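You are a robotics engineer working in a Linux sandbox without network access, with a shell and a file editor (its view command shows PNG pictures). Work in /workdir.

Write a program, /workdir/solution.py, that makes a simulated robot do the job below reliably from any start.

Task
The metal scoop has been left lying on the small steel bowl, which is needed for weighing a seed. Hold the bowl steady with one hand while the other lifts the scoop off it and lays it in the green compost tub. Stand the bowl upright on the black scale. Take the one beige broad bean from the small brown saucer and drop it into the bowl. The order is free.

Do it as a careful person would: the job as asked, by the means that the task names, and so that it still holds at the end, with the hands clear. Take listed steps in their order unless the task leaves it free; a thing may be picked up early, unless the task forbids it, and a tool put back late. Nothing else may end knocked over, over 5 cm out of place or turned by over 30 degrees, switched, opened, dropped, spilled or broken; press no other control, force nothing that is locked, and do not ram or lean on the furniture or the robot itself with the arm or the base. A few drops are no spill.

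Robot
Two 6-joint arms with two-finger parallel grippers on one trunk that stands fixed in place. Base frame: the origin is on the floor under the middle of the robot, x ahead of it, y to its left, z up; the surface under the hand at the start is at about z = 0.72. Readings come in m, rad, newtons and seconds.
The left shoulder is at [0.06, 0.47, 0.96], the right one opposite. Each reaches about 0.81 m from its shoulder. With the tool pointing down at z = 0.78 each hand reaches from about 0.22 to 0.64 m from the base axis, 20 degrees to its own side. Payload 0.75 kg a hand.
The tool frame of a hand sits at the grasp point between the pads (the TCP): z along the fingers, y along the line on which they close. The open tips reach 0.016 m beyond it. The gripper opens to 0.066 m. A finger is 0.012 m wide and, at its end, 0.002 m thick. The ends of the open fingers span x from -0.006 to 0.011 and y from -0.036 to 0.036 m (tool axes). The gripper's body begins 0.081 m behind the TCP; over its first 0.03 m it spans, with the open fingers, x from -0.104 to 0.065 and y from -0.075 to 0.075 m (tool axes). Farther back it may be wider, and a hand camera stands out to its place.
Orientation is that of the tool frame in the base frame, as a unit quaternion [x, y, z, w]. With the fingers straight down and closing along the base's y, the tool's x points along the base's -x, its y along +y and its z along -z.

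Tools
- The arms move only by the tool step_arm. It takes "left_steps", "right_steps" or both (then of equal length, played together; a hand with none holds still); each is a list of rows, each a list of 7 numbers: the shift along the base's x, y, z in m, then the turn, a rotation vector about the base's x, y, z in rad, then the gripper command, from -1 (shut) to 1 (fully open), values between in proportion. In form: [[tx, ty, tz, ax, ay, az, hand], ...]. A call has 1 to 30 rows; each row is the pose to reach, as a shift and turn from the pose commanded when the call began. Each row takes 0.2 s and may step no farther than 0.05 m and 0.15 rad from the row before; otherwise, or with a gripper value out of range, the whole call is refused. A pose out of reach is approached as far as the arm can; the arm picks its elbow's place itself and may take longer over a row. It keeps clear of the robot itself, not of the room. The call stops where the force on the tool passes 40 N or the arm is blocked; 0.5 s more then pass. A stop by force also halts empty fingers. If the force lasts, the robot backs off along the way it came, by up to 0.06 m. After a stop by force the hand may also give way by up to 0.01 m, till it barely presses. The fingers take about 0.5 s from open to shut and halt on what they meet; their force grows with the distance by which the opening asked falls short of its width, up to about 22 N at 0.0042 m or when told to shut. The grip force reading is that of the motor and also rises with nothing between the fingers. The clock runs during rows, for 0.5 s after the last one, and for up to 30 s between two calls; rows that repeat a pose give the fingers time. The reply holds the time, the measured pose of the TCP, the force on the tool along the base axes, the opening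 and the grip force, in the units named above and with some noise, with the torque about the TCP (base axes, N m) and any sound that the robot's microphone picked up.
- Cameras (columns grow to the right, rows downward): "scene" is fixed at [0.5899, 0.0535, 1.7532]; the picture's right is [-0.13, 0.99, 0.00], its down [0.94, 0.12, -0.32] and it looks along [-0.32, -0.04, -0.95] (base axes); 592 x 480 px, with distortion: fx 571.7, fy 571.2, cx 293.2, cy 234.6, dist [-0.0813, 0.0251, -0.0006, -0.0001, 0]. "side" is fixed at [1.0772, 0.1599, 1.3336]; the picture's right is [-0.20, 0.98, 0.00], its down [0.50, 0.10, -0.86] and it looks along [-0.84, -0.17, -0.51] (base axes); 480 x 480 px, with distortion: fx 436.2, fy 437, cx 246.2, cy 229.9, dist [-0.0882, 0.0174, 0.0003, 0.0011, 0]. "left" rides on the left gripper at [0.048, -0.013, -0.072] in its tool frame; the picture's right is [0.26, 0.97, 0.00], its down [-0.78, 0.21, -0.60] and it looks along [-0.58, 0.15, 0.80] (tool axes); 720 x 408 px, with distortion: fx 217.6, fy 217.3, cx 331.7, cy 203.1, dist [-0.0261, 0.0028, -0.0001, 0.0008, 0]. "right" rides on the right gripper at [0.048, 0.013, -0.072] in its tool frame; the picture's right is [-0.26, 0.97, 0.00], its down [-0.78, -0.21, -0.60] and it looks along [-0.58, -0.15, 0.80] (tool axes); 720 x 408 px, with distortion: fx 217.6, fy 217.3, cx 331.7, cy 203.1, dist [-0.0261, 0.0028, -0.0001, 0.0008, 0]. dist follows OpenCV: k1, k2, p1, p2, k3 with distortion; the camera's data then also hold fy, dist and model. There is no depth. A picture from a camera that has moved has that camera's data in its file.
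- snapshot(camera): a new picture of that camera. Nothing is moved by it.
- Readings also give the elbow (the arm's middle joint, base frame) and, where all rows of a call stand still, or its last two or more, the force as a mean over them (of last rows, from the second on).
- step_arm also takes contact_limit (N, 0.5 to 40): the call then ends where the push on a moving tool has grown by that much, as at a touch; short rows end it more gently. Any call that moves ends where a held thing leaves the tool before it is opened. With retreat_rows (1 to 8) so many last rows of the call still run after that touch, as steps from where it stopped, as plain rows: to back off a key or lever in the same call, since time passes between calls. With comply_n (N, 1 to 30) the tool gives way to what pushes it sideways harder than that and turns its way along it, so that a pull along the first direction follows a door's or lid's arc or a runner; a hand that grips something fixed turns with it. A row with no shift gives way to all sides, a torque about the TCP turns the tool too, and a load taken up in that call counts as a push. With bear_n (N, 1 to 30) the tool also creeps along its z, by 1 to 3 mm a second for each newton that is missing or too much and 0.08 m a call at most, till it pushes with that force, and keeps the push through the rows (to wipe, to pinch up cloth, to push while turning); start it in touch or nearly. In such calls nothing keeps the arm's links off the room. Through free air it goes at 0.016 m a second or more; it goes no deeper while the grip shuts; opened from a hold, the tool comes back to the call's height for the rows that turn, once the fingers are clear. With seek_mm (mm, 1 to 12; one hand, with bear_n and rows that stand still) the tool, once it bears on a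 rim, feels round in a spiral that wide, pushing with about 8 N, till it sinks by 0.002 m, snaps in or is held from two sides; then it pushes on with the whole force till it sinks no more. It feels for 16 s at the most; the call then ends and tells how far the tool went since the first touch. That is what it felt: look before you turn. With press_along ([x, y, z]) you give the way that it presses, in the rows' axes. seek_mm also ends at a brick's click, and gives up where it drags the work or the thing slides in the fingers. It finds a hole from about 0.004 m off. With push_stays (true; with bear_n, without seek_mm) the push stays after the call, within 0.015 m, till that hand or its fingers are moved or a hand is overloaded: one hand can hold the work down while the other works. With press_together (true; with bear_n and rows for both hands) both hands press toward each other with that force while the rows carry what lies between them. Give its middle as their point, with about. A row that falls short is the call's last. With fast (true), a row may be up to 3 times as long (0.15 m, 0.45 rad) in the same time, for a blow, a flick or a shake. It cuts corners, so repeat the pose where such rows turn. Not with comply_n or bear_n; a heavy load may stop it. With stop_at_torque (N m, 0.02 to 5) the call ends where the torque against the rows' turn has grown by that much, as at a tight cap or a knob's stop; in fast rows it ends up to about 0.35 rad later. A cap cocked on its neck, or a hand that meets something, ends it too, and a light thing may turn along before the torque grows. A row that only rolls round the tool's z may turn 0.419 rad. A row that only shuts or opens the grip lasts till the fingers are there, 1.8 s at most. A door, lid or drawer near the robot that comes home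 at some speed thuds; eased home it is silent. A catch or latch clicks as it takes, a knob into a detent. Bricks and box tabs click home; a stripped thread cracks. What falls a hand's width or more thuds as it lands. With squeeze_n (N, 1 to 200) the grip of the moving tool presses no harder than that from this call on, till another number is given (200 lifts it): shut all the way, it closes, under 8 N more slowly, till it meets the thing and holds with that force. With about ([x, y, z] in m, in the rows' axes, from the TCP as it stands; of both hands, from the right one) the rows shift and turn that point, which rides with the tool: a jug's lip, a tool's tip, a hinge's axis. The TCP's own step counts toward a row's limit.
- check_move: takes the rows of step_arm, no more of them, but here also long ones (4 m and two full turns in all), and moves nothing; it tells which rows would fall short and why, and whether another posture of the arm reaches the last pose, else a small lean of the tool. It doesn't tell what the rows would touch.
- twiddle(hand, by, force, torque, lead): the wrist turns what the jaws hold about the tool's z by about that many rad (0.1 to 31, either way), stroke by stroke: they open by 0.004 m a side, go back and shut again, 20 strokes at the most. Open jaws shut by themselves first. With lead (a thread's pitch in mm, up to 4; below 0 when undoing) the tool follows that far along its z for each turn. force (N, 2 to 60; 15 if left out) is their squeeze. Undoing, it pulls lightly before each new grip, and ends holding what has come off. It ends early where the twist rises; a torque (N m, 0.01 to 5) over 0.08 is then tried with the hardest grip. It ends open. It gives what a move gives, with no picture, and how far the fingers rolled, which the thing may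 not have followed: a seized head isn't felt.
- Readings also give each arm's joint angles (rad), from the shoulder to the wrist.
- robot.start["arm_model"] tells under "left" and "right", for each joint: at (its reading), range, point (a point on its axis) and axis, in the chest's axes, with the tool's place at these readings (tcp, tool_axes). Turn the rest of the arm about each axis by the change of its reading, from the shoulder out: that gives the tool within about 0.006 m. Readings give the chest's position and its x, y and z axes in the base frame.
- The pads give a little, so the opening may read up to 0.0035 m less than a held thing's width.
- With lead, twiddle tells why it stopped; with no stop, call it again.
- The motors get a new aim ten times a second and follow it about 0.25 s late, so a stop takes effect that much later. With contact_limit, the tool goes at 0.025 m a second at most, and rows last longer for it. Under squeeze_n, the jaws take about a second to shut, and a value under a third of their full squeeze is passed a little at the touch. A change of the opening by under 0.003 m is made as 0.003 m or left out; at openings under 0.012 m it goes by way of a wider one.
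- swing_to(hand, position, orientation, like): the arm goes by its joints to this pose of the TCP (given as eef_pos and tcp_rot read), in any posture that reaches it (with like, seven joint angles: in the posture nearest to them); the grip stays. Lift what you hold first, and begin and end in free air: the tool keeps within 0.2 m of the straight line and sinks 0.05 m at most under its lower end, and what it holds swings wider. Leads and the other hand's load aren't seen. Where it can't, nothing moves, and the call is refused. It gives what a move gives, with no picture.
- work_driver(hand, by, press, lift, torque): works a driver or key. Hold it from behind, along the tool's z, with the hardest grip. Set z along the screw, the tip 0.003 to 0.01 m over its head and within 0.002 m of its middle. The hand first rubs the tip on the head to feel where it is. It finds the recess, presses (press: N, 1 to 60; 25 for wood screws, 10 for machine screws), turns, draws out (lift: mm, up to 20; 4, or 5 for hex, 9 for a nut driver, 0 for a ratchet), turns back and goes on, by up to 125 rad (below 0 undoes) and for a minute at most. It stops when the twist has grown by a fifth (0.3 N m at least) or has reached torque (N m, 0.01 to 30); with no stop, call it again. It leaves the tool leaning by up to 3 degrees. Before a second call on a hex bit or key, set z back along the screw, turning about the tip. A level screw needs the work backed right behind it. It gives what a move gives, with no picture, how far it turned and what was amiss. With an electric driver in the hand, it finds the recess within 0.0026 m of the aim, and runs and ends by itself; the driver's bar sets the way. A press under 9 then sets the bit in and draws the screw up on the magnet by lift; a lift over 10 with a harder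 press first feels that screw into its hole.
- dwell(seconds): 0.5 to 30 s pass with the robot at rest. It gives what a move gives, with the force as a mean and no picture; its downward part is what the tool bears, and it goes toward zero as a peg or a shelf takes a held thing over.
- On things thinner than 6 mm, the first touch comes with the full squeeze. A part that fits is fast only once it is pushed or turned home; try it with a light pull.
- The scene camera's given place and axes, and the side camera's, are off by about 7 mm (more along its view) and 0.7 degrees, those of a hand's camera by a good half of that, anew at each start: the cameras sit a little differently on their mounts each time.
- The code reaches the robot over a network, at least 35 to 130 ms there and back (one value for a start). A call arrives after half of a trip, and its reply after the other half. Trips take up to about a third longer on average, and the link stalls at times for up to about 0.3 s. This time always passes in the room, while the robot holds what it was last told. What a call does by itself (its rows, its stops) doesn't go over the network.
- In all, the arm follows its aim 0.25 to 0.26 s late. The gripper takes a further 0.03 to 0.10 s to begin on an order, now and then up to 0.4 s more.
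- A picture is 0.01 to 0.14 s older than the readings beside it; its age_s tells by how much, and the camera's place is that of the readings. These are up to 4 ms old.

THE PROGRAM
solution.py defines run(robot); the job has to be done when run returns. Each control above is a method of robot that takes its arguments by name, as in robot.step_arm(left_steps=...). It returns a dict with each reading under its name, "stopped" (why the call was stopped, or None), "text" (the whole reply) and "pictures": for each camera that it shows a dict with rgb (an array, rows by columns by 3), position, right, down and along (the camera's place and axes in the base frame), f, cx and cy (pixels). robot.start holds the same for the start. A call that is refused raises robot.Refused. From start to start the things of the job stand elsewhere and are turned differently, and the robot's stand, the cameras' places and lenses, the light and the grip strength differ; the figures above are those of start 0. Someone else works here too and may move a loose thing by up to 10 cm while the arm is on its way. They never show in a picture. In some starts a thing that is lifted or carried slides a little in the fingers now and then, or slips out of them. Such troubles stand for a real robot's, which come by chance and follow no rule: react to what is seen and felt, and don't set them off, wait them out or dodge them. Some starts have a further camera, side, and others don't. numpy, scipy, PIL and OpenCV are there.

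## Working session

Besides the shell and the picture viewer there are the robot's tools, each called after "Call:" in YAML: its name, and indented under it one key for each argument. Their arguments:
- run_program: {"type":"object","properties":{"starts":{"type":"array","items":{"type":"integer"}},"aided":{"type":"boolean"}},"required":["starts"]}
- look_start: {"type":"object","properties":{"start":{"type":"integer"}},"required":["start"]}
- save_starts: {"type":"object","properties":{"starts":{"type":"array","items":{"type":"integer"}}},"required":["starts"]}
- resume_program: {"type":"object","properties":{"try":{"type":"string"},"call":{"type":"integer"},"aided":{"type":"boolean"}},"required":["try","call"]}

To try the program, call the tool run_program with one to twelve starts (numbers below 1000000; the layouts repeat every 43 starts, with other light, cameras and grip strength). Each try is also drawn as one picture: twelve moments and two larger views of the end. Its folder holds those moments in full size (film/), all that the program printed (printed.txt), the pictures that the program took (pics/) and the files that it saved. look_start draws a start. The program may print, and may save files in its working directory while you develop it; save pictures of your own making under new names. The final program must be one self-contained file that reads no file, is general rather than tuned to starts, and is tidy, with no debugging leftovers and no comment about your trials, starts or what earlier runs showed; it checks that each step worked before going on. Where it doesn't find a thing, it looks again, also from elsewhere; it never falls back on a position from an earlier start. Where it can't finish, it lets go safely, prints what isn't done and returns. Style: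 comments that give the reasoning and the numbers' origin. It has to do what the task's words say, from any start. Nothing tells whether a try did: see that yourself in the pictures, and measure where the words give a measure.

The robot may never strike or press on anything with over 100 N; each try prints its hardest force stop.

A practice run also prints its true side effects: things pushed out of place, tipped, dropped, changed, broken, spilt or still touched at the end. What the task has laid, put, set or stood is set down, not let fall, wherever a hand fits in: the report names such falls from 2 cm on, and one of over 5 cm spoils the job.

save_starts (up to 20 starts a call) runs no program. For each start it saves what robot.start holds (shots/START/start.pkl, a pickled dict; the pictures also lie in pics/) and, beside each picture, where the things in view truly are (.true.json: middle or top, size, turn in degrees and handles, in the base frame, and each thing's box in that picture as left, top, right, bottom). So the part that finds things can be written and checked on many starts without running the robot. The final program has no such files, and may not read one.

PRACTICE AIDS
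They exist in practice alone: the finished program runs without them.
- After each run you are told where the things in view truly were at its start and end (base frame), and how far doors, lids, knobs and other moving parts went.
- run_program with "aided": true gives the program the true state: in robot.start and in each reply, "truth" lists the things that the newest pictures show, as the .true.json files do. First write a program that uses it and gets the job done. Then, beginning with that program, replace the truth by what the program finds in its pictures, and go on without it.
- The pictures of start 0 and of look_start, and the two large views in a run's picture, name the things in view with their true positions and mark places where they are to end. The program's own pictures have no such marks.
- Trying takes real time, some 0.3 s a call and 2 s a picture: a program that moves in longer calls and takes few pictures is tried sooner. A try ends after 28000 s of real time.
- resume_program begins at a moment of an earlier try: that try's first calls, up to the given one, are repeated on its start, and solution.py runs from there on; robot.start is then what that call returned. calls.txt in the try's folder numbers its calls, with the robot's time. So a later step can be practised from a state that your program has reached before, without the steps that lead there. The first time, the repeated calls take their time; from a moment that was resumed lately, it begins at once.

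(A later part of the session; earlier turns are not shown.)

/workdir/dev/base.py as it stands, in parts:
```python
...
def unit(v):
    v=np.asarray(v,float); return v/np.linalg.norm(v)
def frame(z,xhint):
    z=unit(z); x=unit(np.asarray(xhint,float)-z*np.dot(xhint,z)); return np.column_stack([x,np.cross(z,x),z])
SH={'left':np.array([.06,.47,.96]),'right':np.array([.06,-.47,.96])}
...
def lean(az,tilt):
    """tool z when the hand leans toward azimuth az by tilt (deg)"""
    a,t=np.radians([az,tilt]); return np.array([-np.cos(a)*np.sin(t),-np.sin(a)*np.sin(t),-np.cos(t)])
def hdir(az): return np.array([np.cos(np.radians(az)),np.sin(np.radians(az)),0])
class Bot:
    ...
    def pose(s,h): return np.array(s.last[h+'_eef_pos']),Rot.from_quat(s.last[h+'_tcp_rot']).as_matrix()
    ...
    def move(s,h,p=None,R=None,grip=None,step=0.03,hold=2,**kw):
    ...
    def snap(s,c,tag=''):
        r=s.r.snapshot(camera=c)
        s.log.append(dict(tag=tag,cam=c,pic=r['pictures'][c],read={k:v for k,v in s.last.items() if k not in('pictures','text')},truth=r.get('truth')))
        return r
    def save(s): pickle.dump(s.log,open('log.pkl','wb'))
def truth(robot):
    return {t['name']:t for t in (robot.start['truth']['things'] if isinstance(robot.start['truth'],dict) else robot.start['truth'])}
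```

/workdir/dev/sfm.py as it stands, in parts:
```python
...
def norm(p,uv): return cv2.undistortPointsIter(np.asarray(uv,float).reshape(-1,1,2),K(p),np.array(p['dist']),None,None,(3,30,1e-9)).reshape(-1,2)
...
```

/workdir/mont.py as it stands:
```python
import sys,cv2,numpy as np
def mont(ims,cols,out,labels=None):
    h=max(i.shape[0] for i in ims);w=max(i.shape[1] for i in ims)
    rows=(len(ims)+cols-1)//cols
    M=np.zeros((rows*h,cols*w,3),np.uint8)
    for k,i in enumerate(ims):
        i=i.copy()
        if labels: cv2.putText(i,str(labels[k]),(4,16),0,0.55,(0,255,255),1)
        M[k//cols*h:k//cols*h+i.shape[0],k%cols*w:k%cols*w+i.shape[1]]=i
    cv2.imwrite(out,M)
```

View /workdir/v/a.png

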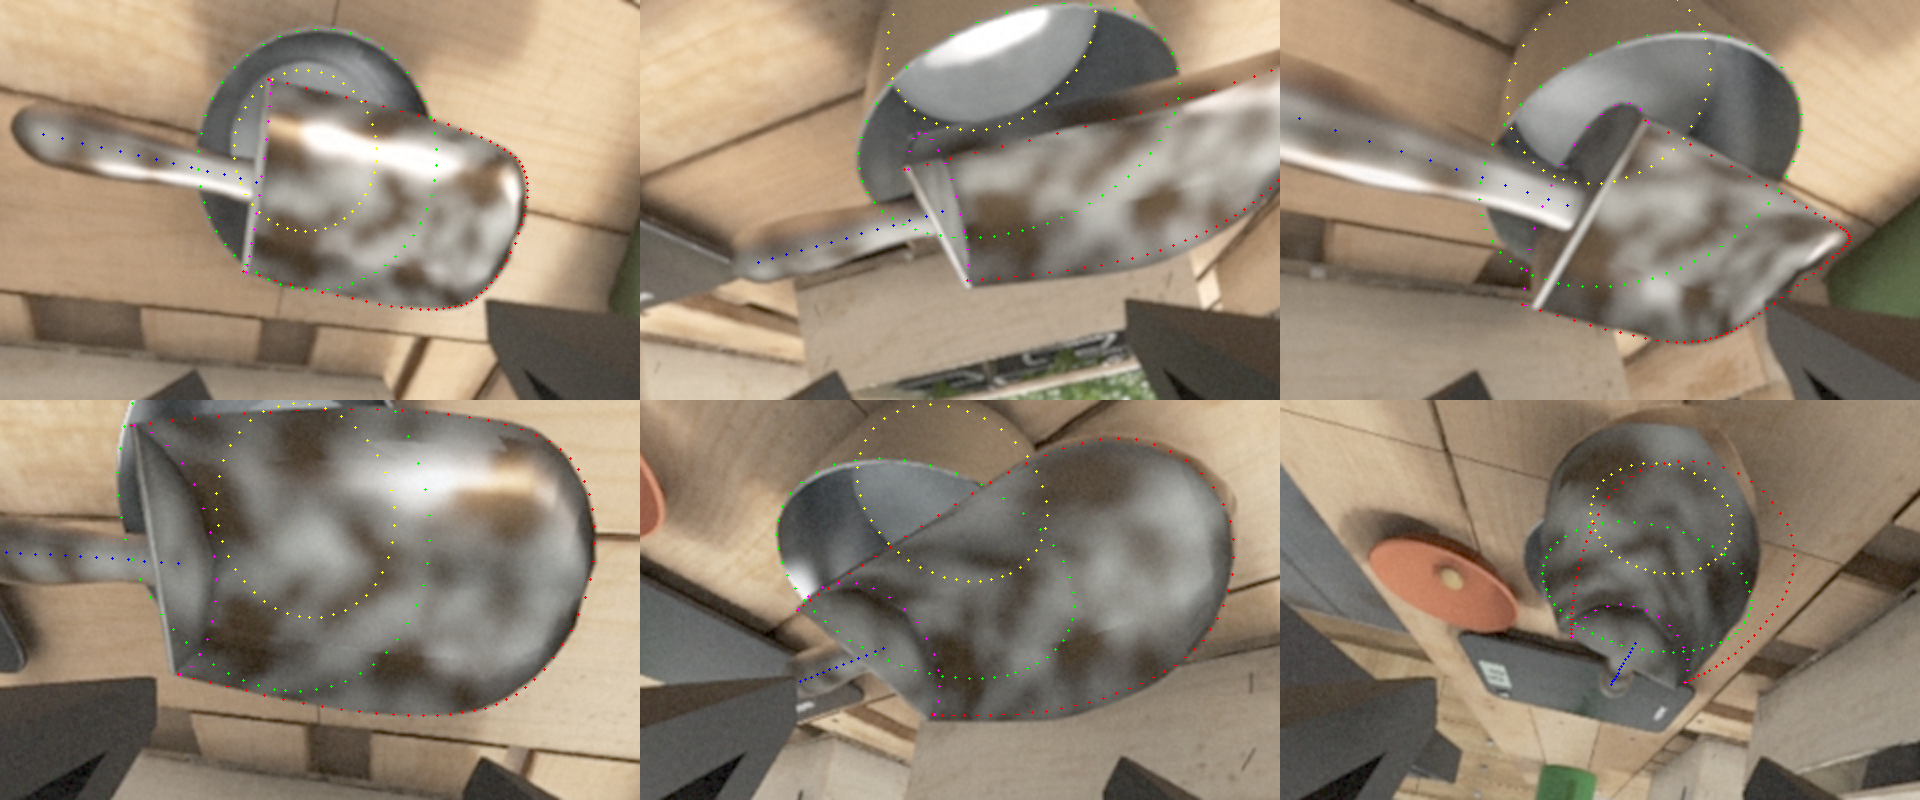

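```bash
cd /workdir; cat >> dev/base.py <<'E'
def ik(h,p,R):
    """waist, elbow bend, forearm roll, wrist pitch, wrist roll, wrist distance"""
    w=p-0.2*R[:,2]-SH[h]; d=np.linalg.norm(w); psi=np.arctan2(w[1],w[0]); r=np.hypot(w[0],w[1])
    el=np.arctan2(w[2],r)-np.arccos(np.clip((d*d+.09-.306**2)/(2*d*.3),-1,1))
    f=np.array([np.cos(psi)*np.cos(el),np.sin(psi)*np.cos(el),np.sin(el)]); s=np.array([-np.sin(psi),np.cos(psi),0]); dn=np.cross(s,f)
    z=R[:,2]; pitch=np.arccos(np.clip(z@f,-1,1)); roll=np.arctan2(z@s,z@dn)
    ax=unit(np.cross(f,z)); x0=np.cross(ax,z); tw=np.arctan2(R[:,0]@ax,R[:,0]@x0)
    return d,psi,roll,pitch,tw
def pinch(out,tilt,tlean,xsign,up=np.array([0,0,1.])):
    """out: outward normal of the wall; tool leans outward by tilt, along tangent (up x out) by tlean"""
    t=np.cross(up,out); a,l=np.radians([tilt,tlean]); back=(up*np.cos(a)+out*np.sin(a))*np.cos(l)+t*np.sin(l)
    return frame(-back,t*xsign)
E
cat > dev/e2.py <<'E'
def run(robot):
    b=Bot(robot); T=truth(robot)
    c=np.array(T['weighing dish']['centre']); c[2]=0.766
    D=frame([0,0,-1],[-1,0,0])
    b.move('left',[0.33,0.33,1.0],D)
    b.move('right',[0.35,-0.2,0.95],D)
    for g in[1,0.3,-0.4,-0.7,-1,1]:
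        r=[[0,0,0,0,0,0,g]]*5
        b.last=robot.step_arm(left_steps=r,right_steps=r); print(g,b.last['left_finger_gap'],b.last['right_finger_gap'],b.last['right_gripper_force'])
        b.snap('left'); b.snap('right')
    def chk(h,p,R,tag):
        rows=b.rows(h,p,R,12,-0.7); r=robot.check_move(**{h+'_steps':rows}); print(tag,np.round(ik(h,p,R),2),r['text'][:230].replace('\n',' | '))
    up=np.array([0,0,0.05])
    R=pinch(hdir(180),20,0,1); p=c+0.053*hdir(180)+[0,0,0.004]
    b.move('right',p+2*up,R,grip=-0.7); print(np.round(ik('right',*b.pose('right')),2),b.last['right_joint angles'])
    for x in[0.36,0.33,0.30,0.28,0.26,0.24,0.22]:
        chk('right',np.array([x,0,0.77]),R,f'bowl x{x}')
    for x in[0.28,0.26,0.24,0.23,0.21]:
        chk('right',np.array([x,-0.1,0.74]),frame([0,0,-1],[0,-1,0]),f'bean closex x{x}')
        chk('right',np.array([x,-0.1,0.74]),frame([0,0,-1],[-1,0,0]),f'bean closey x{x}')
    b.move('right',p+up,R)
    b.move('left',c+[0.04,0.2,0.2],pinch(hdir(0),5,25,1),grip=-0.4)
    for az,tilt in((0,5),(180,14)):
      for tl in(15,30):
        for y in(0.02,0.045):
            s=1 if az==0 else -1
            chk('left',c+up+0.037*hdir(az)+[0,y,0.028],pinch(hdir(az),tilt,tl*s,s),f'scoop az{az} lean{tl} y{y}')
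    b.move('left',c+up+[0.037,0.03,0.028],pinch(hdir(0),5,30,1));print(np.round(ik('left',*b.pose('left')),2),b.last['left_joint angles'])
    b.snap('side');b.snap('scene');b.snap('left');b.snap('right')
    b.save()
E
cat dev/base.py dev/e2.py > solution.py
```

```text
(no output)
```

Call:
run_program:
  starts: [7]
  aided: true

```text
start 7: the program ran to its end; ended at 28 s after 53 calls; force stops 0; side effects: none; picture: runs/005_start7/film.png
truly, at the start (base frame, m): weighing dish middle [0.405, 0.0, 0.743], turned -90.0 degrees; compost scoop middle [0.405, -0.009, 0.778], turned -89.0 degrees; compost tub middle [0.384, 0.264, 0.765], turned 87.0 degrees; seed scale pan top [0.393, -0.25, 0.738], turned -90.0 degrees; broad bean seed middle [0.28, -0.1, 0.727], turned -90.0 degrees; seed scale middle [0.375, -0.25, 0.729], turned -90.0 degrees; wire card holder middle [0.637, -0.33, 0.983], turned -90.0 degrees; seed scale tare button middle [0.289, -0.305, 0.739], slid to -0.0 (shut 0.0, open 0.002); tansy leaves middle [0.665, -0.141, 0.844], turned to 0.1 degrees (shut 0.0, open 75.0); bean saucer middle [0.28, -0.1, 0.73], turned -90.0 degrees; tansy leaves middle [0.625, -0.02, 0.842], turned to 0.3 degrees (shut 0.0, open 75.0); tansy leaves middle [0.666, -0.088, 0.831], turned to 0.0 degrees (shut 0.0, open 75.0); tansy plant middle [0.668, -0.119, 0.766], turned -86.0 degrees; tagetes leaves middle [0.669, -0.439, 0.882], turned to 0.1 degrees (shut 0.0, open 75.0); tansy leaves middle [0.64, 0.033, 0.844], turned to -0.0 degrees (shut 0.0, open 75.0); tansy leaves middle [0.751, -0.08, 0.873], turned to 0.4 degrees (shut 0.0, open 75.0)
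truly, at the end (base frame, m): weighing dish middle [0.405, 0.0, 0.743], turned -90.0 degrees; compost scoop middle [0.405, -0.009, 0.778], turned -89.0 degrees; compost tub middle [0.384, 0.264, 0.765], turned 87.0 degrees; seed scale pan top [0.393, -0.25, 0.738], turned -90.0 degrees; broad bean seed middle [0.28, -0.1, 0.727], turned -90.0 degrees; bean saucer middle [0.28, -0.1, 0.73], turned -90.0 degrees; tansy leaves middle [0.625, -0.02, 0.842], turned to 0.3 degrees (shut 0.0, open 75.0); tansy leaves middle [0.64, 0.033, 0.844], turned to -0.0 degrees (shut 0.0, open 75.0); tansy plant middle [0.638, 0.008, 0.766], turned -93.0 degrees; tansy leaves middle [0.666, -0.088, 0.831], turned to 0.0 degrees (shut 0.0, open 75.0); seed scale middle [0.375, -0.25, 0.729], turned -90.0 degrees; tansy leaves middle [0.665, -0.141, 0.844], turned to 0.1 degrees (shut 0.0, open 75.0); tansy plant middle [0.668, -0.119, 0.766], turned -86.0 degrees; comfrey leaves middle [0.621, 0.266, 0.861], turned to 0.0 degrees (shut 0.0, open 75.0); tansy leaves middle [0.737, 0.009, 0.856], turned to 0.3 degrees (shut 0.0, open 75.0); tansy leaves middle [0.738, 0.089, 0.879], turned to 0.3 degrees (shut 0.0, open 75.0)
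truly, parts that move: seed scale tare button slides from 0 (shut) to 2 (open) mm: -0 at the start, -0 to -0 on the way, -0 at the end; tansy leaves turns from 0 (shut) to 75 (open) degrees: 0.1 at the start, 0 to 0.1 on the way, 0.1 at the end; tansy leaves turns from 0 (shut) to 75 (open) degrees: 0.3 at the start, -0 to 0.3 on the way, -0 at the end; tagetes leaves turns from 0 (shut) to 75 (open) degrees: 0.1 at the start, 0.1 to 0.1 on the way, 0.1 at the end; tansy leaves turns from 0 (shut) to 75 (open) degrees: 0.4 at the start, 0.4 to 0.4 on the way, 0.4 at the end; comfrey leaves turns from 0 (shut) to 75 (open) degrees: 0.6 at the start, -0.3 to 0.6 on the way, -0.3 at the end; comfrey leaves turns from 0 (shut) to 75 (open) degrees: 0.2 at the start, 0 to 0.2 on the way, 0.2 at the end; comfrey leaves turns from 0 (shut) to 75 (open) degrees: 0 at the start, 0 to 0 on the way, 0 at the end
rad; no clear posture reaches the last pose from here; it does with the tool turned by [-0.192, 0.192, 0.0] rad about
bean closex x0.21 [ 0.4   1.19  0.    0.66 -0.39] right hand would fall short: row 11, 12 (row 11: the arm would meet the robot's body; short by 0.012 m and 0.017 rad; no clear posture reaches the last pose from here; it does with the tool turned by [0.0, 0.524, 0.0] rad about th
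bean closey x0.21 [0.4  1.19 0.   0.66 1.19] right hand would fall short: row 11, 12 (row 11: the arm would meet the robot's body; short by 0.018 m and 0.14 rad; no clear posture reaches the last pose from here; it does with the tool turned by [-0.367, 0.367, 0.0] rad about 
right err mm [-0.  -0.5  5.3] deg [0.4 1.  0.2] F [1.9, 4.1, 4.8] gap 0.0095 0.1 stop None
left err mm [-3.7  1.8  0.8] deg [ 0.   1.3 -0.3] F [-16.9, 5.9, -3.7] gap 0.0194 0.1 stop None
scoop az0 lean15 y0.02 [ 0.57 -0.78 -0.26  1.23  0.85] every row is in reach
scoop az0 lean15 y0.045 [ 0.55 -0.75 -0.27  1.17  0.9 ] every row is in reach
scoop az0 lean30 y0.02 [ 0.53 -0.72 -0.55  0.94  1.1 ] every row is in reach
scoop az0 lean30 y0.045 [ 0.52 -0.69 -0.58  0.92  1.17] every row is in reach
scoop az180 lean15 y0.02 [ 0.48 -0.99  0.08  0.71  0.56] left hand would fall short: row 11, 12 (row 11: the arm would meet the other arm; short by 0.019 m and 0.035 rad; no clear posture reaches the last pose from here; it does with the tool turned by [-0.332, 0.367, -0.175] rad about 
scoop az180 lean15 y0.045 [ 0.46 -0.96  0.07  0.66  0.6 ] left hand would fall short: row 11, 12 (row 11: the arm would meet the other arm; short by 0.018 m and 0.035 rad; no clear posture reaches the last pose from here; it does with the tool turned by [0.017, 0.244, -0.07] rad about th
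scoop az180 lean30 y0.02 [ 0.44 -0.92 -0.36  0.39  1.01] left hand would fall short: row 11, 12 (row 11: the arm would meet the other arm; short by 0.018 m and 0.035 rad; no clear posture reaches the last pose from here; it does with the tool turned by [0.035, 0.227, -0.122] rad about t
scoop az180 lean30 y0.045 [ 0.42 -0.88 -0.45  0.37  1.13] left hand would fall short: row 11, 12 (row 11: the arm would meet the other arm; short by 0.007 m and 0.017 rad; no clear posture reaches the last pose from here; it does with the tool turned by [0.035, 0.227, -0.122] rad about t
left err mm [-3.5  5.6 -2.1] deg [ 0.6  1.5 -0.8] F [-15.2, 12.9, 4.2] gap 0.0194 0.0 stop None
[ 0.53 -0.7  -0.57  0.96  1.14] [0.7, 0.754, 0.0, 1.239, 0.567, 0.967, -1.14]
```

```bash
cd /workdir; head -28 runs/005_start7/printed.txt | cut -c1-150; python3 -c "
import pickle,numpy as np
L=pickle.load(open('runs/005_start7/log.pkl','rb'))
from mont import *
g=lambda im:(255*(im[...,::-1]/255.)**0.55).astype(np.uint8)
ims=[cv2.resize(g(L[i]['pic']['rgb'])[100:300,200:500],None,fx=2,fy=2,interpolation=cv2.INTER_CUBIC) for i in (1,5,9)]
ims+=[cv2.resize(g(L[12]['pic']['rgb'])[130:370,70:430],(600,400),interpolation=cv2.INTER_CUBIC)]+[cv2.resize(g(L[i]['pic']['rgb'])[0:300,120:570],(600,400)) for i in (14,15)]
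mont(ims,3,'v/a.png')
"
```

```text
left err mm [ 0.8 -0.1 -0.2] deg [-0.3  1.   0.2] F [12.5, -7.5, 3.4] gap 0.066 0.1 stop None
right err mm [ 0.1 -1.1 -6.4] deg [-0.9  0.7 -0.1] F [13.2, 12.4, 0.4] gap 0.066 0.0 stop None
1 0.066 0.066 0.0
0.3 0.0429 0.0429 0.1
-0.4 0.02 0.02 0.1
-0.7 0.0099 0.0099 0.2
-1 0.0 0.0 23.1
1 0.066 0.0658 0.0
right err mm [-1.2 -4.8  0.3] deg [-0.2  1.5 -0. ] F [-6.6, -14.9, 2.1] gap 0.0095 0.0 stop None
[ 0.53  1.12 -0.32  1.12 -0.33] [1.117, 0.679, 0.0, 1.218, -0.323, 1.126, -0.33]
bowl x0.36 [ 0.52  1.11 -0.4   0.91 -0.23] every row is in reach
bowl x0.33 [ 0.51  1.17 -0.41  0.9  -0.16] every row is in reach
bowl x0.3 [ 0.5   1.22 -0.43  0.88 -0.09] every row is in reach
bowl x0.28 [ 0.49  1.26 -0.44  0.88 -0.04] every row is in reach
bowl x0.26 [ 0.49  1.3  -0.44  0.88  0.  ] right hand would fall short: row 11, 12 (row 11: the arm would meet the robot's body; short by 0.007 m and 
bowl x0.24 [ 0.48  1.34 -0.45  0.88  0.05] right hand would fall short: row 11, 12 (row 11: the arm would meet the robot's body; short by 0.009 m and 
bowl x0.22 [ 0.48  1.38 -0.45  0.88  0.09] right hand would fall short: row 11, 12 (row 11: the arm would meet the robot's body; short by 0.01 m and 0
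bean closex x0.28 [ 0.43  1.03  0.    0.73 -0.54] every row is in reach
bean closey x0.28 [0.43 1.03 0.   0.73 1.03] every row is in reach
bean closex x0.26 [ 0.42  1.08  0.    0.71 -0.5 ] every row is in reach
bean closey x0.26 [0.42 1.08 0.   0.71 1.08] every row is in reach
bean closex x0.24 [ 0.41  1.12  0.    0.69 -0.45] right hand would fall short: row 11, 12 (row 11: the arm would meet the robot's body; short by 0.008
bean closey x0.24 [0.41 1.12 0.   0.69 1.12] right hand would fall short: row 12 (row 12: the arm would meet the robot's body; short by 0.009 m and 0.
bean closex x0.23 [ 0.41  1.14  0.    0.68 -0.43] right hand would fall short: row 11, 12 (row 11: the arm would meet the robot's body; short by 0.012
bean closey x0.23 [0.41 1.14 0.   0.68 1.14] right hand would fall short: row 11, 12 (row 11: the arm would meet the robot's body; short by 0.003 m an
bean closex x0.21 [ 0.4   1.19  0.    0.66 -0.39] right hand would fall short: row 11, 12 (row 11: the arm would meet the robot's body; short by 0.012
bean closey x0.21 [0.4  1.19 0.   0.66 1.19] right hand would fall short: row 11, 12 (row 11: the arm would meet the robot's body; short by 0.018 m an
right err mm [-0.  -0.5  5.3] deg [0.4 1.  0.2] F [1.9, 4.1, 4.8] gap 0.0095 0.1 stop None
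```

View /workdir/v/a.png

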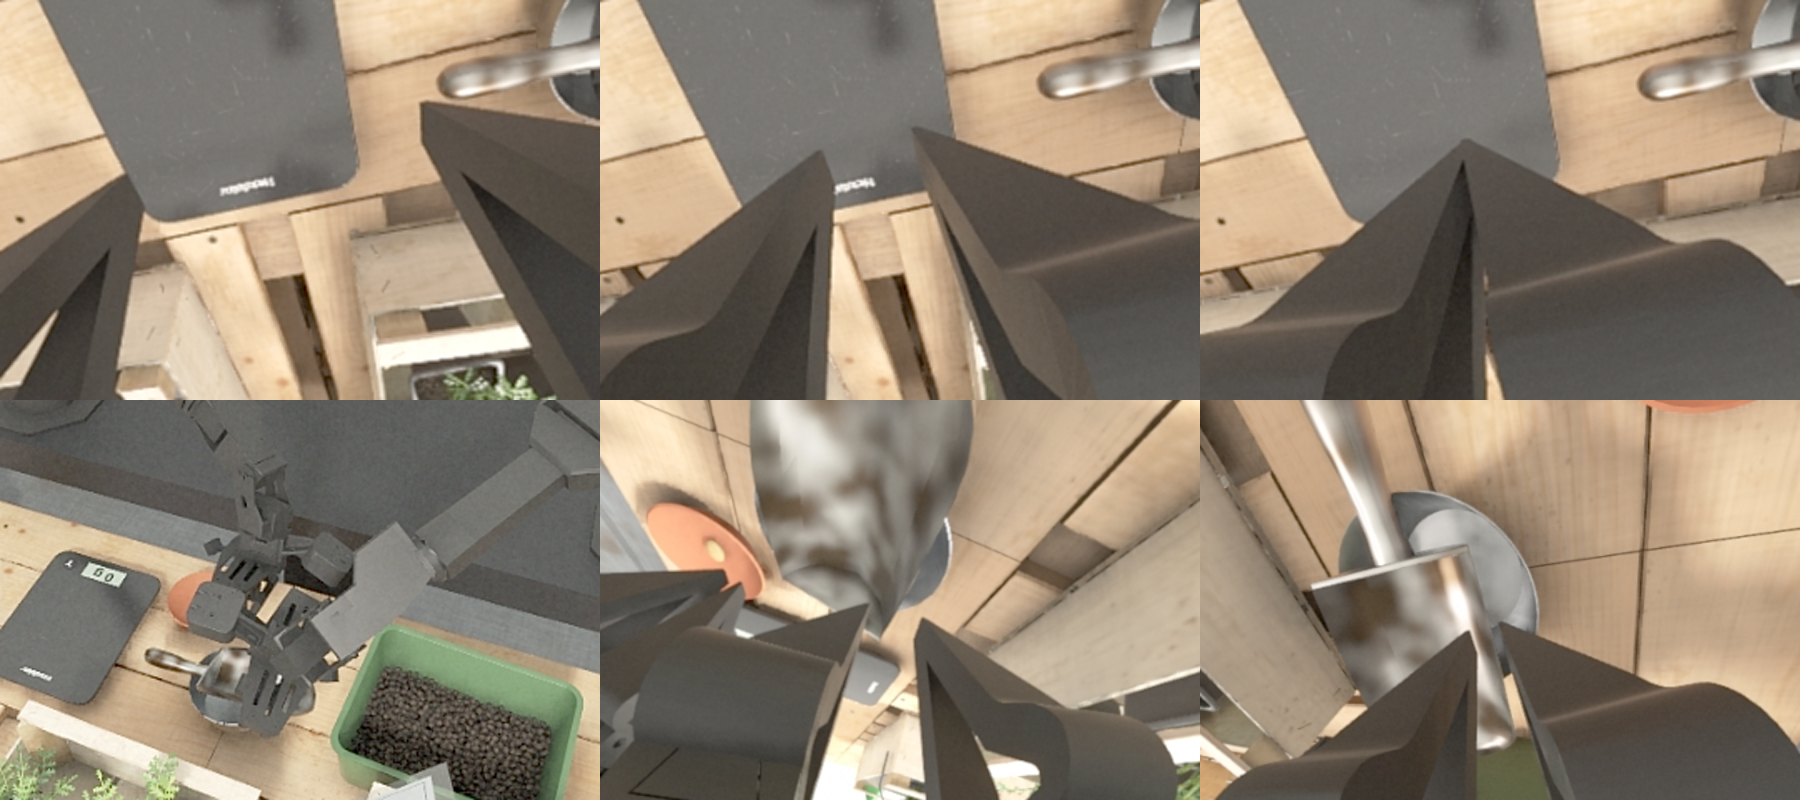

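```bash
cd /workdir
cat > dev/e3.py <<'E'
def go(b,h,p,R,grip=None,settle=0,verbose=False):
    b.cmd[h]=b.pose(h)
    import io,contextlib
    with contextlib.redirect_stdout(io.StringIO()):
        b.move(h,p,R,grip=grip,hold=1)
        E=[]
        for k in range(settle+1):
            q,Q=b.pose(h); e=np.linalg.norm(q-p); E.append(round(e*1000,1))
            if e<0.0008 or k==settle: break
            b.cmd[h]=b.pose(h); b.move(h,p,R,hold=1)
    b.notes.append((h,E,b.last['stopped']))
def run(robot):
    b=Bot(robot); T=truth(robot); b.notes=[]
    D=frame([0,0,-1],[-1,0,0])
    go(b,'left',np.array([0.29,0.33,1.05]),D); go(b,'right',np.array([0.29,-0.33,1.05]),D)
    for c in('scene','side','left','right'): 
        r=b.snap(c,'park'); T.update({t['name']:t for t in (r['truth']['things'] if isinstance(r['truth'],dict) else r['truth'])})
    def now(n):
        t=b.log[-1]['truth']; T.update({q['name']:q for q in (t['things'] if isinstance(t,dict) else t)}); return np.array(T[n].get('centre',T[n].get('top')))
    # tub
    c=now('compost tub'); go(b,'left',np.array([max(c[0],0.27),c[1],1.0]),frame(lean(0,8),[-1,0,0]),-1); b.snap('left','tub')
    c=now('seed scale'); go(b,'right',np.array([c[0],c[1],0.97]),frame(lean(0,5),[-1,0,0]),-1); b.snap('right','scale')
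    c=now('broad bean seed'); R=frame(lean(0,14 if c[0]<0.26 else 0),[0,-1,0]); 
    go(b,'right',c+[0.0,0.015,0.15],R,1); b.snap('right','bean15')
    c=now('broad bean seed'); go(b,'right',c-R[:,2]*0.07,R,0,settle=6); b.snap('right','bean7')
    c=now('broad bean seed'); go(b,'right',c-R[:,2]*0.04,R,0,settle=6); b.snap('right','bean4')
    go(b,'right',c+[0.04,0,0.18],R,0)
    R=pinch(hdir(180),20,0,1)
    for d,g in((0.14,1),(0.07,-0.5),(0.045,-0.5)):
        c=now('weighing dish'); p=c+[-0.053,0,0.027]
        go(b,'right',p-d*unit(R[:,2]+[0,0,-1 if d>.1 else 0])+([0.02,0.01,0] if d>.1 else 0),R,g,settle=6 if d<.1 else 0); b.snap('right',f'bowl{d}')
    go(b,'right',p+[0,-0.15,0.15],R)
    for d,g in((0.13,1),(0.06,-0.3),(0.04,-0.3)):
        c=now('weighing dish'); p=c+[0.037,0.015,0.052]
        for tl in range(12,45,2):
            R=pinch(hdir(0),5,tl,1)
            if ik('left',p,R)[0]<0.585: break
        go(b,'left',p-d*R[:,2]+([-0.03,0,0] if d>.1 else 0),R,g,settle=6 if d<.1 else 0); b.snap('left',f'scoop{d}')
    b.save(); open('notes.txt','w').write('\n'.join(map(str,b.notes)))
E
cat dev/base.py dev/e3.py > solution.py
```

```text
(no output)
```

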